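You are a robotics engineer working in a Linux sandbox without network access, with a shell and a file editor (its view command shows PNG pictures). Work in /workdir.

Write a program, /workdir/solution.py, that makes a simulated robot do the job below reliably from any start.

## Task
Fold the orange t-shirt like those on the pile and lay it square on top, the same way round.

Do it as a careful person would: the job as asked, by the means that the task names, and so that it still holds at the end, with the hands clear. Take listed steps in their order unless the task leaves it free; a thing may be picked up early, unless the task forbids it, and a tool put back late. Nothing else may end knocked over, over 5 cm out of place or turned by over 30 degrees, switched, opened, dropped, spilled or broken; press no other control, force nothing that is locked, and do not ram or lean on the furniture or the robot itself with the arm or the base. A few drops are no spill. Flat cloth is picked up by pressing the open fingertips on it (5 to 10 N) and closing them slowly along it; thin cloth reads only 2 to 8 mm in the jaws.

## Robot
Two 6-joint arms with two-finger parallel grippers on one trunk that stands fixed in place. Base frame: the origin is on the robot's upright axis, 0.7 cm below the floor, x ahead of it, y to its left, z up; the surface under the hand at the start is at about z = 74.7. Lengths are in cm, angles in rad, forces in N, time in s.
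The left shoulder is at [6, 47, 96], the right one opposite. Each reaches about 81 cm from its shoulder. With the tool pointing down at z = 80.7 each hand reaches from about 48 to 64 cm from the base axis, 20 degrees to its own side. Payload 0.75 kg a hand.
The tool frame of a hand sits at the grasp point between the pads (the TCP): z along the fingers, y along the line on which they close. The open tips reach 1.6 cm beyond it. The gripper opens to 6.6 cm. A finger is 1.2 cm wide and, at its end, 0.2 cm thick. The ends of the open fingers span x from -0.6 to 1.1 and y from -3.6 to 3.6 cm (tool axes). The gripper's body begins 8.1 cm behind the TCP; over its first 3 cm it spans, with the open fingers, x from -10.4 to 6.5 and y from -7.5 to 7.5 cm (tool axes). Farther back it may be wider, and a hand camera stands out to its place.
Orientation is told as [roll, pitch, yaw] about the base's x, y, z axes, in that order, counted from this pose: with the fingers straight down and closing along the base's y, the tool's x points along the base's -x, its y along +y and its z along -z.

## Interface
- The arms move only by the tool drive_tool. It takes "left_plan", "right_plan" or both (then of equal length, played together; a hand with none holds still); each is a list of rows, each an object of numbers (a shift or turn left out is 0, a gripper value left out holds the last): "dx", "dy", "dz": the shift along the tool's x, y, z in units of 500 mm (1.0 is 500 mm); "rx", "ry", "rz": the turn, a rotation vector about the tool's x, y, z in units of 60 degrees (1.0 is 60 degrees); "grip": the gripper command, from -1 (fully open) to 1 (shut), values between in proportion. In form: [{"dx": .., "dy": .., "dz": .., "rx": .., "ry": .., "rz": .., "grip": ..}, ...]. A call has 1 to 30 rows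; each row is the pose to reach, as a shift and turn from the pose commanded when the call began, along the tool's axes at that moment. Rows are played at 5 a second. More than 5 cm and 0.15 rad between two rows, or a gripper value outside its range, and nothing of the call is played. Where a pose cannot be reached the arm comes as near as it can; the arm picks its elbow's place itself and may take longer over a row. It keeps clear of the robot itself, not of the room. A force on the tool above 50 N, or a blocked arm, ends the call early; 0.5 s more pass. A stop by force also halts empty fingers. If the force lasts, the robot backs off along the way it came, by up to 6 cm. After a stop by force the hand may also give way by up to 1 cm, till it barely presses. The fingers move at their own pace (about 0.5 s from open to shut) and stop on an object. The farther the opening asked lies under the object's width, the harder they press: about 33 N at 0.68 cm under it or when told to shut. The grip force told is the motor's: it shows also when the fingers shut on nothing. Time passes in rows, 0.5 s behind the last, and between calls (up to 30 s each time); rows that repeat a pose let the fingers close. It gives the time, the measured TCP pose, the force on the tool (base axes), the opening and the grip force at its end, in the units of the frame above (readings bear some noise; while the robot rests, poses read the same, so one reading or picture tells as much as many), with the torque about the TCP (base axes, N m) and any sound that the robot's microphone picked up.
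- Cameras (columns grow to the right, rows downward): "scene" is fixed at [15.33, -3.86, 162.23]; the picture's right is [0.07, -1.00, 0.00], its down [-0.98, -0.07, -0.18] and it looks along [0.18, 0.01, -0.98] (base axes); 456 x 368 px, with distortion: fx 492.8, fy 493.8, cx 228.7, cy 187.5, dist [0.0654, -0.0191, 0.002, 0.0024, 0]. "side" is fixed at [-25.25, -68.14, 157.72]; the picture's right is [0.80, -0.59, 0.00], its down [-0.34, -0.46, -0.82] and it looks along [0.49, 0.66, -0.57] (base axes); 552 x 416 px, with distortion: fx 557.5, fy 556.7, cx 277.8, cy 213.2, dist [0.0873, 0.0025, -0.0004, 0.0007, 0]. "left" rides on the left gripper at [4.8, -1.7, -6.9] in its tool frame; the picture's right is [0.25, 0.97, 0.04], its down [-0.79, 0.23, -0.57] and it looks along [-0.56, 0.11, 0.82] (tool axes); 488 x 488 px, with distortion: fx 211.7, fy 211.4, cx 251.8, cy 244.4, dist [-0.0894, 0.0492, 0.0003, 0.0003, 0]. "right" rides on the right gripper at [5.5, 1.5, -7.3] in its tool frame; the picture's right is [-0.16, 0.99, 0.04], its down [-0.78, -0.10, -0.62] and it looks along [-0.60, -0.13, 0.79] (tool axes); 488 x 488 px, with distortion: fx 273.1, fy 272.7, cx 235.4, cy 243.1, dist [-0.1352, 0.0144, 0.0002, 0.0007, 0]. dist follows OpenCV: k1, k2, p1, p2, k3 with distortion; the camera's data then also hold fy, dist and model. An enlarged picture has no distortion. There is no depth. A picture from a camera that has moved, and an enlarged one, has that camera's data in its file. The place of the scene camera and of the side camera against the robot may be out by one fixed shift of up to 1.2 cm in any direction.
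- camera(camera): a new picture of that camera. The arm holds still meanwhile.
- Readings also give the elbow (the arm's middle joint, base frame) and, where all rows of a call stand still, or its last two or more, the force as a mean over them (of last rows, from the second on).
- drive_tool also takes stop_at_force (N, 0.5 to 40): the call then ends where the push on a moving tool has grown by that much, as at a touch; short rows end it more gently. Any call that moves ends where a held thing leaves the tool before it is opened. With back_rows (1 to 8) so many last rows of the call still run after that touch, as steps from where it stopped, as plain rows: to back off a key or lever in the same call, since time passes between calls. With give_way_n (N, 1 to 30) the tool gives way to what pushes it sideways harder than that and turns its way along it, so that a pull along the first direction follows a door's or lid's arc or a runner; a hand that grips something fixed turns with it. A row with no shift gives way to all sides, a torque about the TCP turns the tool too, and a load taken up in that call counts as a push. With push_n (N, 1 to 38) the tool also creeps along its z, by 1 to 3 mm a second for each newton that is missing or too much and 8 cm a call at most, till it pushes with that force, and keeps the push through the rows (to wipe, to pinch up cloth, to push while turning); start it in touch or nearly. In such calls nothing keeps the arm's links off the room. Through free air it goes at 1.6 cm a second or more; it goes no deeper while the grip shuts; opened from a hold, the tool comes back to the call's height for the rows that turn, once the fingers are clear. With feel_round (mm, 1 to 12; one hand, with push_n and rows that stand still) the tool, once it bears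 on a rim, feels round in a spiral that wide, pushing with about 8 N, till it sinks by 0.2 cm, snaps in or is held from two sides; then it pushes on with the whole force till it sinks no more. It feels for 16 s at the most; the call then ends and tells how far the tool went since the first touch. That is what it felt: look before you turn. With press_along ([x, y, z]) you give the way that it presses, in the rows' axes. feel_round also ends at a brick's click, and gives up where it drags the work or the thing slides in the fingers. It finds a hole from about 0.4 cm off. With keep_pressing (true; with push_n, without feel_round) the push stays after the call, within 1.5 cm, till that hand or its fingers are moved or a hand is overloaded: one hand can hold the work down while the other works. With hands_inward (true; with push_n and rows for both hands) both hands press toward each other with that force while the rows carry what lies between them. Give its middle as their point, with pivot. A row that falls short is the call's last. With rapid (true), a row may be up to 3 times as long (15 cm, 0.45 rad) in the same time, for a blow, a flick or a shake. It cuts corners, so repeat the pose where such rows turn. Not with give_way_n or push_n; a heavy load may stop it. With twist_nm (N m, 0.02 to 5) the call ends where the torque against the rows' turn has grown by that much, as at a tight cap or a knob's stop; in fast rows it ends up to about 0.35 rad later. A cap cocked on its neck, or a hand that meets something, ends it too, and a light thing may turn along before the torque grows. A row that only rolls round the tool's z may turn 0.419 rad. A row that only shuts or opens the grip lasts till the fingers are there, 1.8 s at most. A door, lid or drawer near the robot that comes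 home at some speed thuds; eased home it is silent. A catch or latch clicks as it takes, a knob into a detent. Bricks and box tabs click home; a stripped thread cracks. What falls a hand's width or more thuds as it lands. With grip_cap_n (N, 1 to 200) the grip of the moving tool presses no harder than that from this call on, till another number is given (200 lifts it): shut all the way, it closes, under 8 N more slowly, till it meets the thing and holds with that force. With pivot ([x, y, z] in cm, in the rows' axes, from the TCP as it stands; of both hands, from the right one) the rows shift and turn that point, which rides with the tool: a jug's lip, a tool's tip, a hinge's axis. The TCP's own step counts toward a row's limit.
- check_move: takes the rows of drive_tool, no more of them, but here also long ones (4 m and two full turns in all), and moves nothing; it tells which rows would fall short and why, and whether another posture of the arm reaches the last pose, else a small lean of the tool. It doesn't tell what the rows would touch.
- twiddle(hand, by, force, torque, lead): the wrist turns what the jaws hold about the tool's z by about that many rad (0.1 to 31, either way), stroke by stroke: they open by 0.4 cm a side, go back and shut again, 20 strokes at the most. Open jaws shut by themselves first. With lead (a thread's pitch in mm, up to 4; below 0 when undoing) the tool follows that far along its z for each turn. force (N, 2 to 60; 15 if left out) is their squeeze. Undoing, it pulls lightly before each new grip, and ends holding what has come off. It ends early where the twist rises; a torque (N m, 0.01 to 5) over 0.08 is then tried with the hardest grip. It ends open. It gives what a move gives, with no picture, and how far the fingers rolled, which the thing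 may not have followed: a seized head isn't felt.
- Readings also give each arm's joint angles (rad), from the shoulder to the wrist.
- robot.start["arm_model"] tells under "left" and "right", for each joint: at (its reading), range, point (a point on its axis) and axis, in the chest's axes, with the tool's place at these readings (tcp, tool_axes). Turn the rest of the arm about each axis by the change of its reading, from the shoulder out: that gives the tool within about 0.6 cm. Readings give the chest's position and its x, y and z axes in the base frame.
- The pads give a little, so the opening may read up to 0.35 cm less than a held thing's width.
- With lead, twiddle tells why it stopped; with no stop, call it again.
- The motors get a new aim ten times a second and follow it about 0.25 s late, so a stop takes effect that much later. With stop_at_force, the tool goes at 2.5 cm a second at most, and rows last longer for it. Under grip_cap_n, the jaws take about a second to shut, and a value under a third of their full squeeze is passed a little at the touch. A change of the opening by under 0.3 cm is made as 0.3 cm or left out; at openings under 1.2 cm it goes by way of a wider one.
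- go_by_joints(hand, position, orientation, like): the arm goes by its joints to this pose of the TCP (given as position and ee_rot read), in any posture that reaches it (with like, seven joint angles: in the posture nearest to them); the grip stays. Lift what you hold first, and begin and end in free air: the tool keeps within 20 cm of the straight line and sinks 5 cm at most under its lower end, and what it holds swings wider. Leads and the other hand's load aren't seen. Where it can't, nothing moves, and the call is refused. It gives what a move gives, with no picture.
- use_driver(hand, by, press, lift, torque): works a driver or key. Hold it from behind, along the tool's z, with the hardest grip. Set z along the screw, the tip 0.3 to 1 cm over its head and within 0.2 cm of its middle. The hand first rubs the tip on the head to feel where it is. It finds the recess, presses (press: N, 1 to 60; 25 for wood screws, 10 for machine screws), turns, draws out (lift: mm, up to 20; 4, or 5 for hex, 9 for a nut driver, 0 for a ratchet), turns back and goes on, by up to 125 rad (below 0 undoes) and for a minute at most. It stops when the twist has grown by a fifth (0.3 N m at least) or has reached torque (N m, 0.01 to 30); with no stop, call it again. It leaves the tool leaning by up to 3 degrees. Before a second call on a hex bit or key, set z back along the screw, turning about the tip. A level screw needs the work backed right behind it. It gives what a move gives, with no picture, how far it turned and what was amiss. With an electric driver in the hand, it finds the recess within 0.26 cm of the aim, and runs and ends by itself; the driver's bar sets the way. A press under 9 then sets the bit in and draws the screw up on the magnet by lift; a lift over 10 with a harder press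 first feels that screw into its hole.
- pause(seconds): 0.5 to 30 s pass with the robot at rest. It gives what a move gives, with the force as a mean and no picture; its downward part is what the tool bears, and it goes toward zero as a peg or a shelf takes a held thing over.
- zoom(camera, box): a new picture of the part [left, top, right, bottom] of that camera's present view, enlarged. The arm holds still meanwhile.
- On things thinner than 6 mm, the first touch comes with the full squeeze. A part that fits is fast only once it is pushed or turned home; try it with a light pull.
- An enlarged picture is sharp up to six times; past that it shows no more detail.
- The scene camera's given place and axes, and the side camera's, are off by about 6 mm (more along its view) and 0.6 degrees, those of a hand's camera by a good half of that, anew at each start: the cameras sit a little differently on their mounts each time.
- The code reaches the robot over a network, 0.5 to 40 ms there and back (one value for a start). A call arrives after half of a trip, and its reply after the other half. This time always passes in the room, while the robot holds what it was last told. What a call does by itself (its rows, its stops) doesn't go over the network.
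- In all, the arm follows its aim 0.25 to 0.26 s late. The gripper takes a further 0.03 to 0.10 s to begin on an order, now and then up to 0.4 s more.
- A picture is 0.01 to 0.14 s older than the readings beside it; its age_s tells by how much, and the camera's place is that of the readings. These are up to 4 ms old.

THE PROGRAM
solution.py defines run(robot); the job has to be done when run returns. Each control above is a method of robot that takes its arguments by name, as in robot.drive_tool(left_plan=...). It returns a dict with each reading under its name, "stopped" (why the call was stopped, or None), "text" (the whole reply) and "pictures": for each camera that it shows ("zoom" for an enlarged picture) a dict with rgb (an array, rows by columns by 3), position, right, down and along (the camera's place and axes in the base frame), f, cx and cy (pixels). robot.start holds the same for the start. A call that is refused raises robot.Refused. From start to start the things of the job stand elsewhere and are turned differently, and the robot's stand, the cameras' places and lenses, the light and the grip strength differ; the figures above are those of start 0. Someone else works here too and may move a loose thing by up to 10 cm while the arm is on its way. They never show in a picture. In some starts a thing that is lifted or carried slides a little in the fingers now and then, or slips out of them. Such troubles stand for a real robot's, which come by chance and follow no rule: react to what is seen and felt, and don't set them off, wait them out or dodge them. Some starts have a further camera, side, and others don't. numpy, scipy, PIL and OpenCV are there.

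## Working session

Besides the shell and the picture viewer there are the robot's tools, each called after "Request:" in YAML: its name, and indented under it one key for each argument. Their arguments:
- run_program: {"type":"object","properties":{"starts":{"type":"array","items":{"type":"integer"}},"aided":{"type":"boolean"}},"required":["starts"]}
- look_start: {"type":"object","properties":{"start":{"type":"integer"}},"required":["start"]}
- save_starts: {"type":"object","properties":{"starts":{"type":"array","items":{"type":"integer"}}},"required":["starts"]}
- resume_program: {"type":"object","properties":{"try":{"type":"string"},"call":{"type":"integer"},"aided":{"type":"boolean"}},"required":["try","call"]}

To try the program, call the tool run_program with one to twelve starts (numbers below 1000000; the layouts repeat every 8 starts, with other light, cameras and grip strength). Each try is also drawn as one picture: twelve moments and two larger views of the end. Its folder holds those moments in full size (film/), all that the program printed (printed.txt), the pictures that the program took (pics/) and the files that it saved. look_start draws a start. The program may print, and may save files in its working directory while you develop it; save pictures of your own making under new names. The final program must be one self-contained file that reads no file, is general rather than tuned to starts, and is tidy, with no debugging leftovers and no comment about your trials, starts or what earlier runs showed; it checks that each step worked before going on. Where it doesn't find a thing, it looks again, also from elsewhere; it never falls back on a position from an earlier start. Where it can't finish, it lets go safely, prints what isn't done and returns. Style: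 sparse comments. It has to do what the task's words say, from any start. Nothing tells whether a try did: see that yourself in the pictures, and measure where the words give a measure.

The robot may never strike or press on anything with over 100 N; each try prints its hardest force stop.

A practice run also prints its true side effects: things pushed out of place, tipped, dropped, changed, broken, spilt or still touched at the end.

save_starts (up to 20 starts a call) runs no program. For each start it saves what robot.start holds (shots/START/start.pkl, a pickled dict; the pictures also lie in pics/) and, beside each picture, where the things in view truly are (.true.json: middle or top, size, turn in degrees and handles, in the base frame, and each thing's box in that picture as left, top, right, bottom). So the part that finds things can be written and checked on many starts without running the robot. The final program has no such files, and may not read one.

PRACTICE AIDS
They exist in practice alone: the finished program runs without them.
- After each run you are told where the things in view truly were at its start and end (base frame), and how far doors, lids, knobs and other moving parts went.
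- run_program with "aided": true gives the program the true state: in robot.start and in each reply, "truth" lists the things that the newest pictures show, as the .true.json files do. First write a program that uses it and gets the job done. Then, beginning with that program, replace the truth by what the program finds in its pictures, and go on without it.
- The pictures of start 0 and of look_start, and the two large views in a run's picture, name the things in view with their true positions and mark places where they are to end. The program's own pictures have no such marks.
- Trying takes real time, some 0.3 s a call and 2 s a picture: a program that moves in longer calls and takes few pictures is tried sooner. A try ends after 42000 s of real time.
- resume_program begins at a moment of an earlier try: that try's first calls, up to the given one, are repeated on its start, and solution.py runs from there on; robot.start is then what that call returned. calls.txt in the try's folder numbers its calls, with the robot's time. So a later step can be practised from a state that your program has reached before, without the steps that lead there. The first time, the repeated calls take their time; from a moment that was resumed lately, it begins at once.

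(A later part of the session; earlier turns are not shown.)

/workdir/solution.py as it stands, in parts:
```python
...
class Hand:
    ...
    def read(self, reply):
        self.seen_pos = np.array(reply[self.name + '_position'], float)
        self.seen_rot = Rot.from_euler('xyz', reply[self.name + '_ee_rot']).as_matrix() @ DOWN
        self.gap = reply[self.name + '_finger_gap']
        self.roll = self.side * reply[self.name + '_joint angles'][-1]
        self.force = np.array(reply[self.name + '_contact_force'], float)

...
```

View /workdir/m1.png

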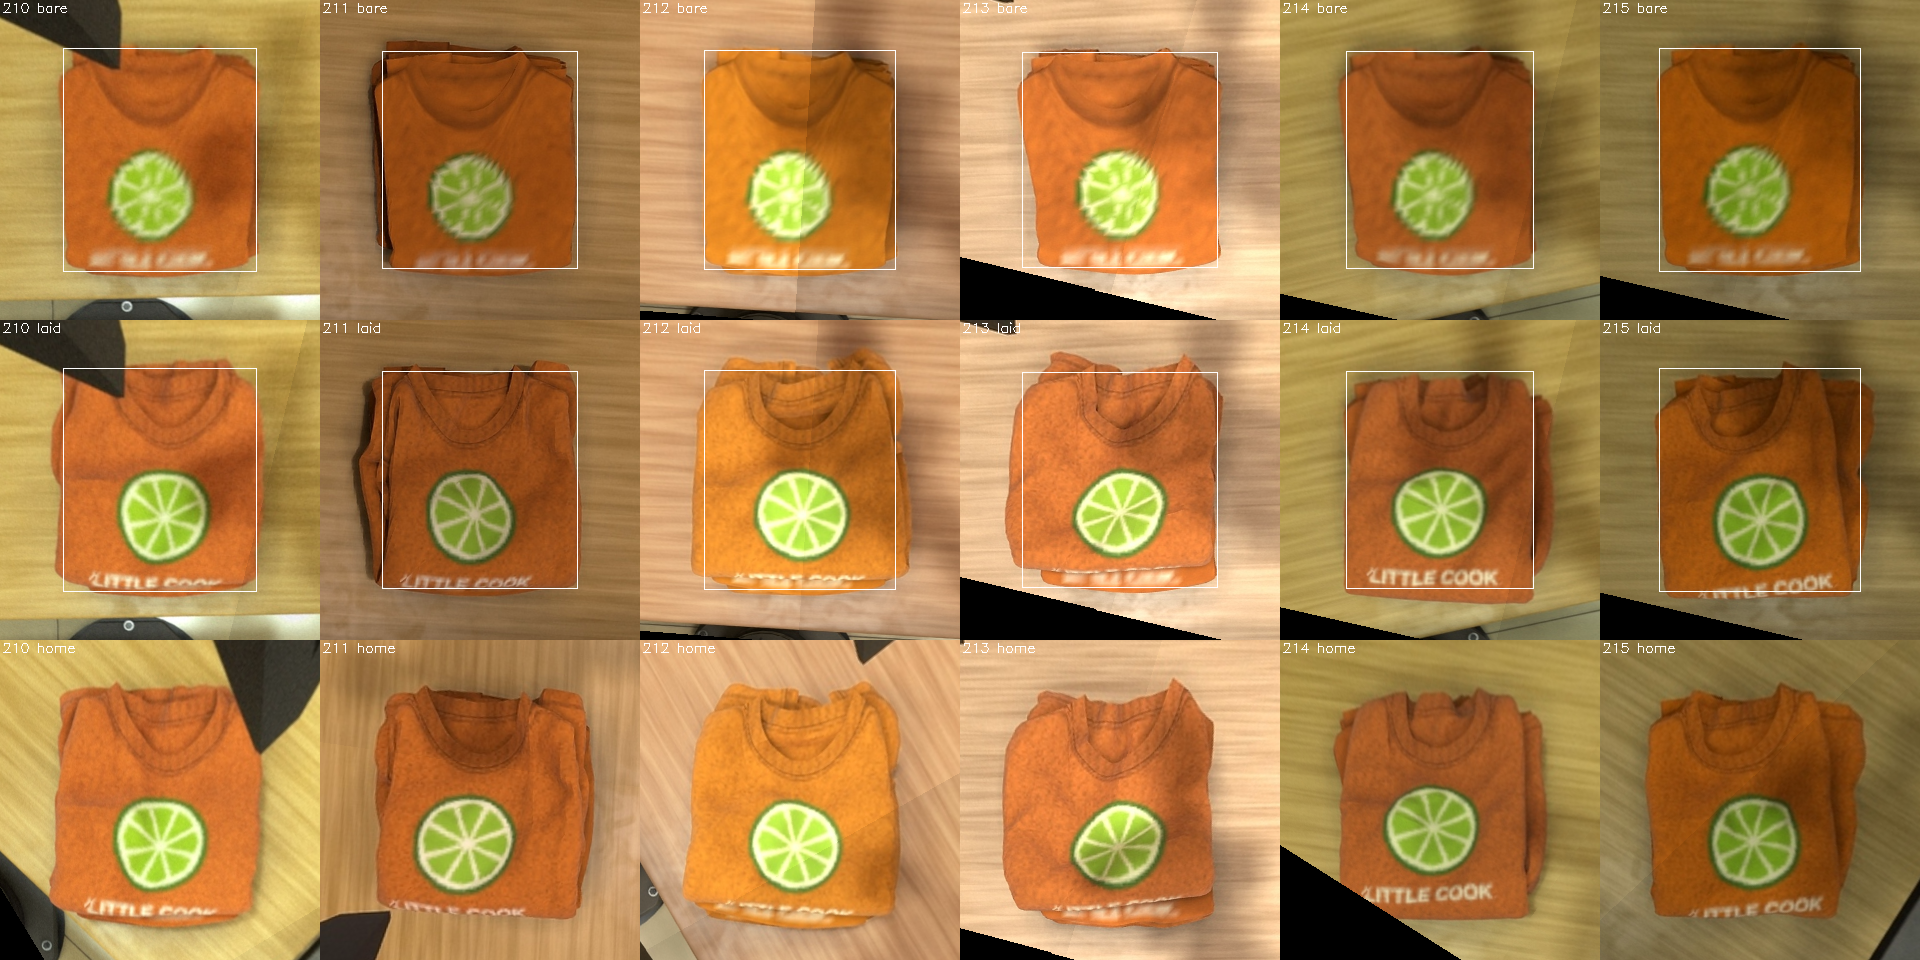

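View /workdir/m2.png

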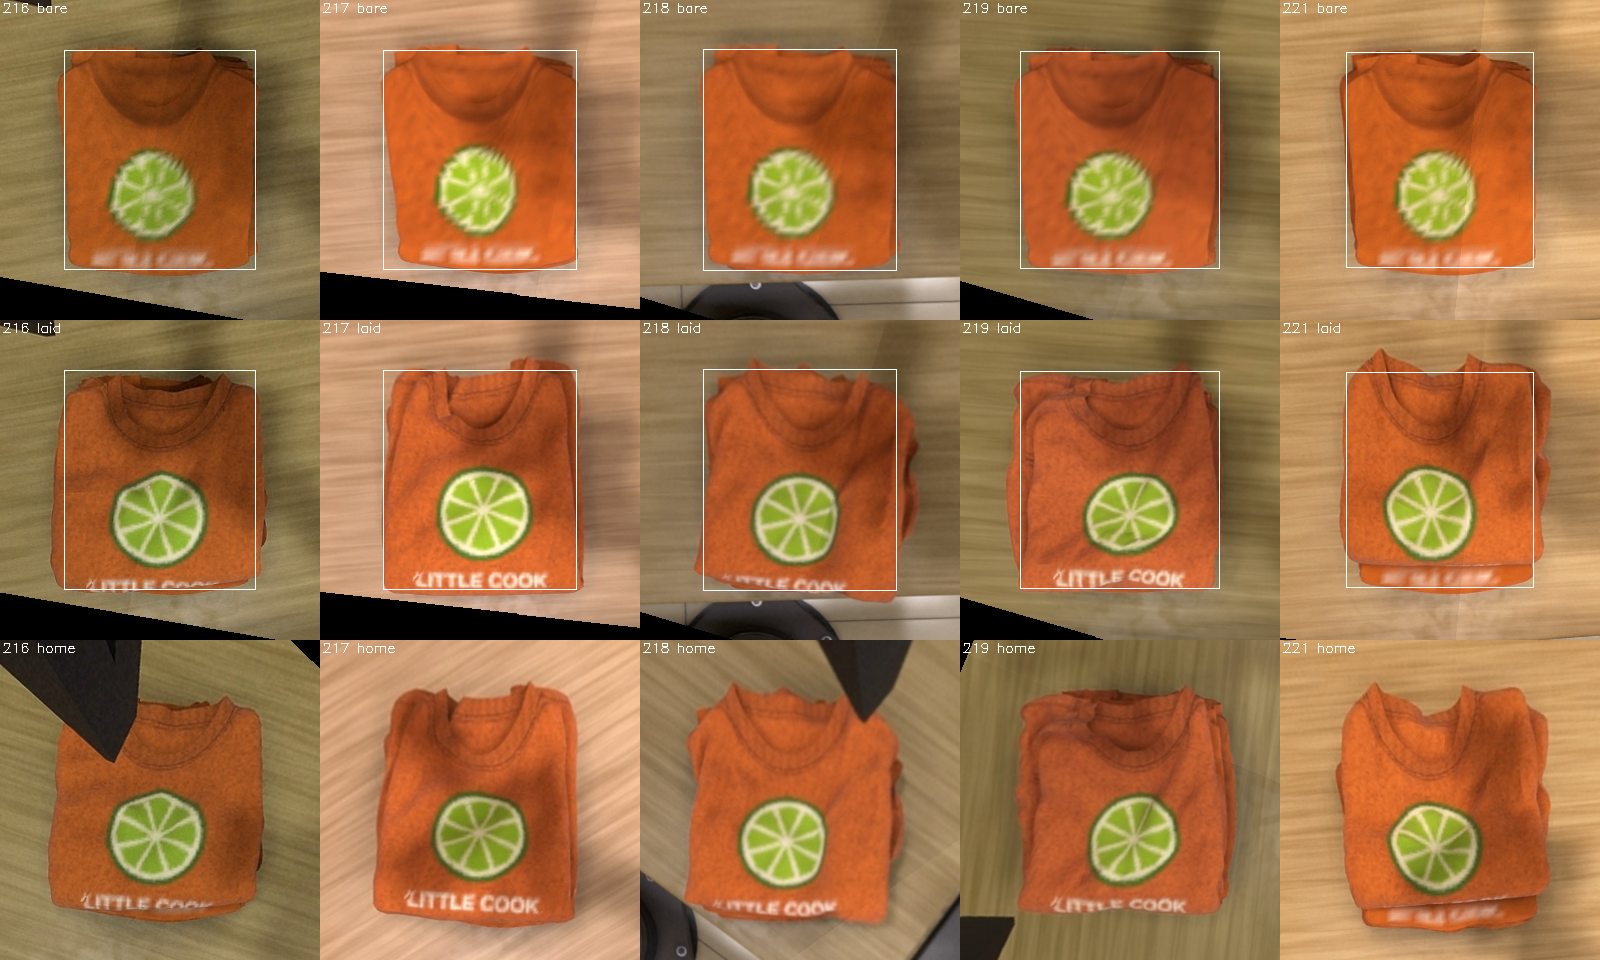

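View /workdir/m.png

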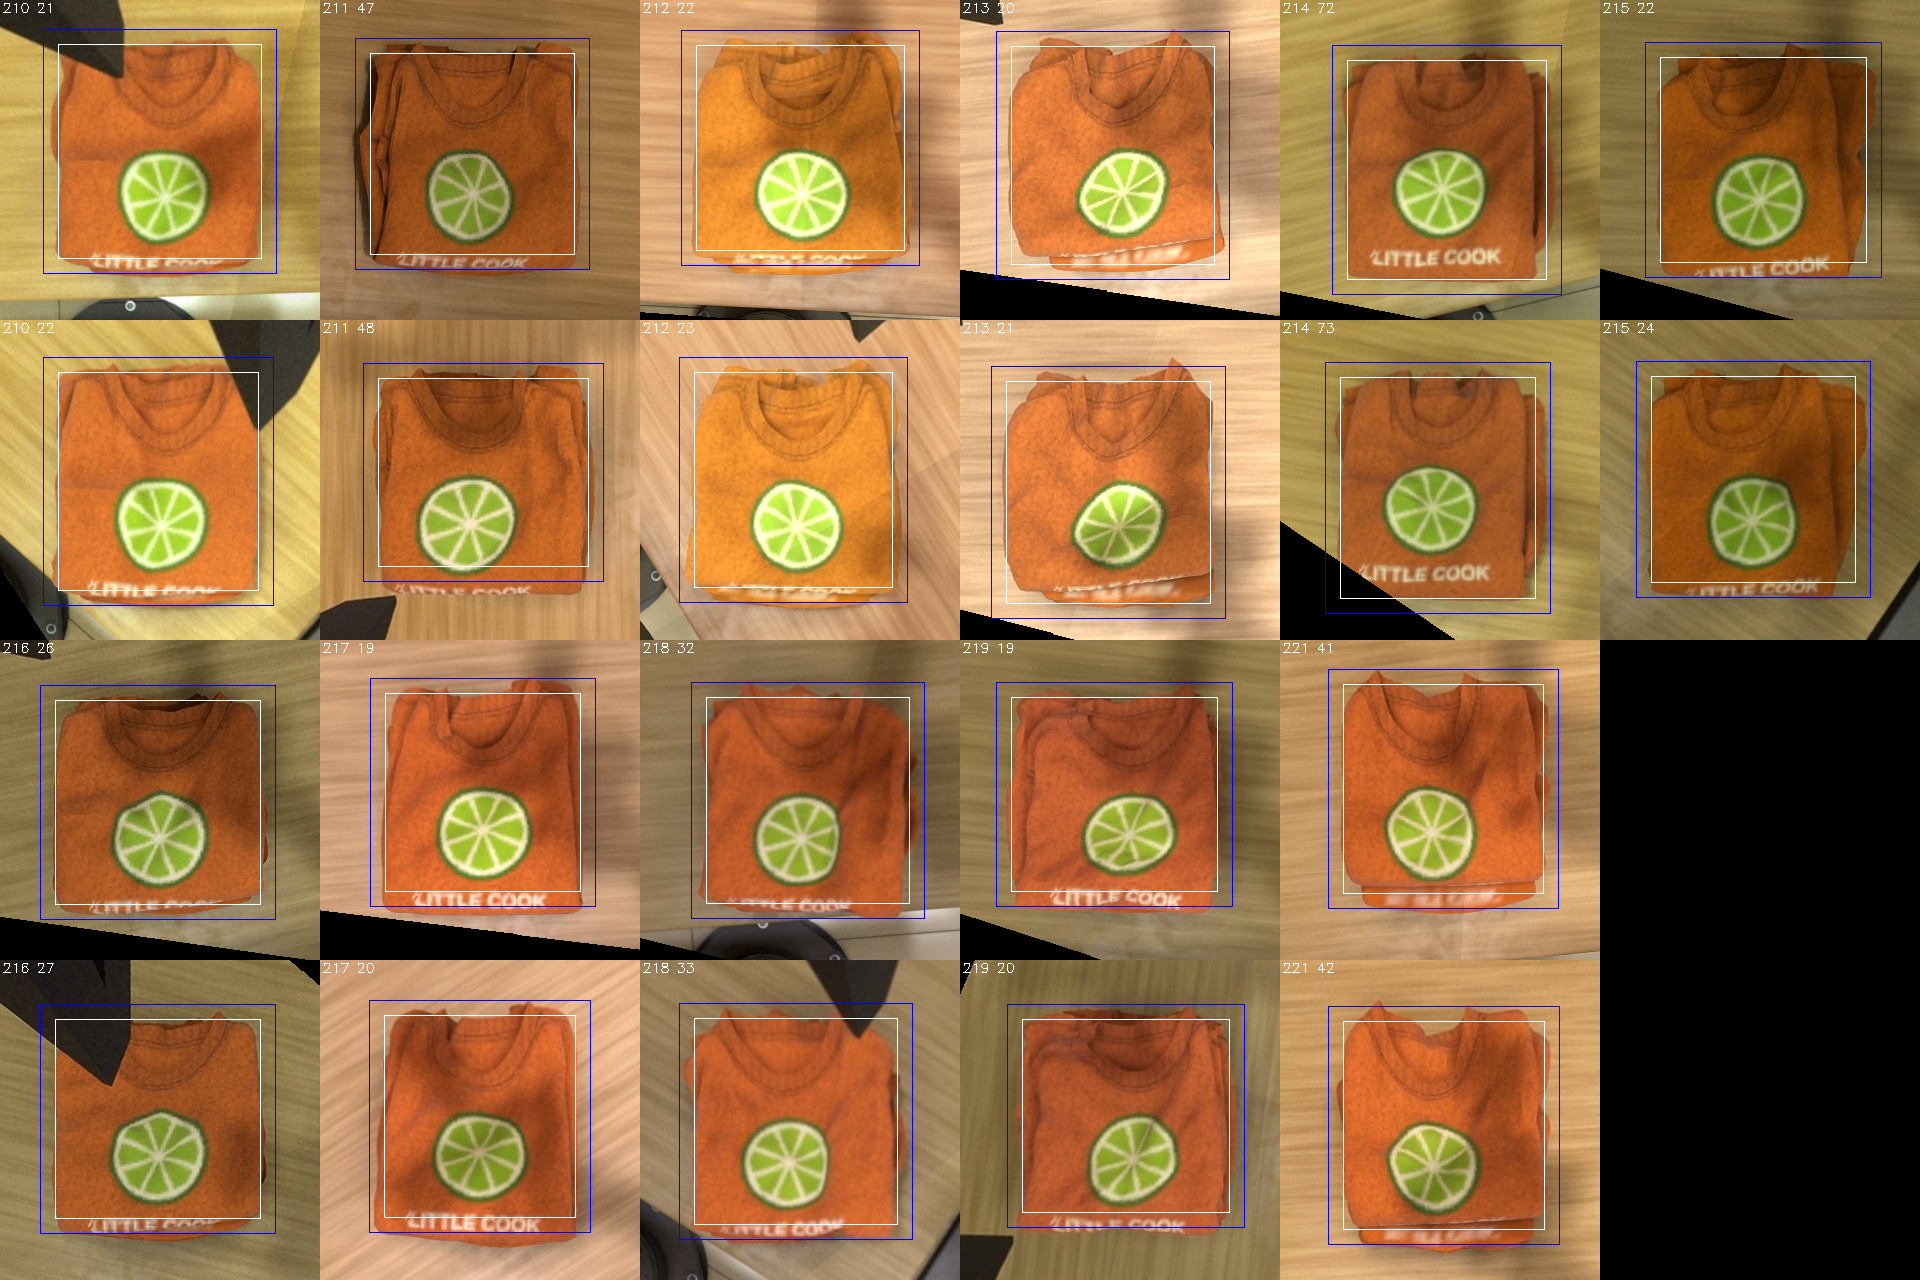

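```bash
cd /workdir; python3 -c "import ast;ast.parse(open('solution.py').read());print('parses')"; head -24 solution.py; grep -n "open(\|pickle\|imwrite\|imread\|truth\|print(\|#" solution.py
```

```text
parses
"""Fold the orange t-shirt like those on the pile and lay it square on top.

The shirt is spread face down, its sides are folded in and its hem is folded up to the collar. The pile is slid to where
both hands reach it, the folded shirt is turned over onto it, and the pile is pushed back to its place. Every step is
checked by sight or by the jaws; after a setback the shirt is spread again. Lengths are in cm, angles in rad.
"""
import time
from itertools import permutations, product

import cv2
import numpy as np
from scipy import ndimage
from scipy.optimize import least_squares
from scipy.spatial.transform import Rotation as Rot

DOWN = np.diag([-1., 1., -1.])
UP = np.array([0., 0., 1.])
OPEN, SHUT = -1., 1.
HAND_LENGTH, ARM_REACH, TIP, JAWS = 20., 59.3, 1.6, 6.6
BODY = np.array([[x, side * y, z] for x, y in ((-10.4, 2.5), (6.5, 2.5), (-2, 7.5), (2, 7.5)) for side in (1, -1) for z in (-8.1, -11.1)])
FLANKS = np.array([[6.5, 0, -8.1], [-10.4, 0, -8.1], [0, 7.5, -8.1], [0, -7.5, -8.1]])
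ROBOT_FRONT = 18.4


583:def find_print(view, pile):
676:# Half of the flat shirt: along (from the neck towards the collar's side) and across.
943:        # Coming from behind takes up the joints' friction before the sweep begins.
1169:        # Drawn back along their length, the fingers do not fork the cloth up again.
1188:        # The more cloth the jaws have gathered, the shorter is the flap.
1232:        # What the strip lacks in length was either in ripples, which the draw has pulled out, or is tucked in at the hem.
1252:        # The hands stand back to back; they lean, if the robot's front lets them, so that the outer fingers scrape up every layer.
1310:        found = np.ma.masked_invalid([find_print(view, self.pile) for view in views])
1474:        # Rocking lets the cloth climb the fingers instead of being pushed along.
1509:        # With no strain left in the arms, neither jerks the shirt aside when the other lets go.
1573:        # The outstretched left arm sinks as it draws back.
1716:                print('Setback:', trouble)
1731:            print('Not done:', trouble)
```

```bash
dmesg -T 2>&1 | grep -i "out of memory\|killed process\|not permitted" | tail -5; ls -l --time-style=full-iso /workdir/runs/058_start220/pics | tail -1; cmp /workdir/solution.py /workdir/runs/058_start221/solution.py && echo "solution.py is the tested file"
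```

```text
-rw-r--r-- 1 agent agent 353275 1970-01-01 00:00:00.000000000 +0000 469_zoom.png
solution.py is the tested file
```

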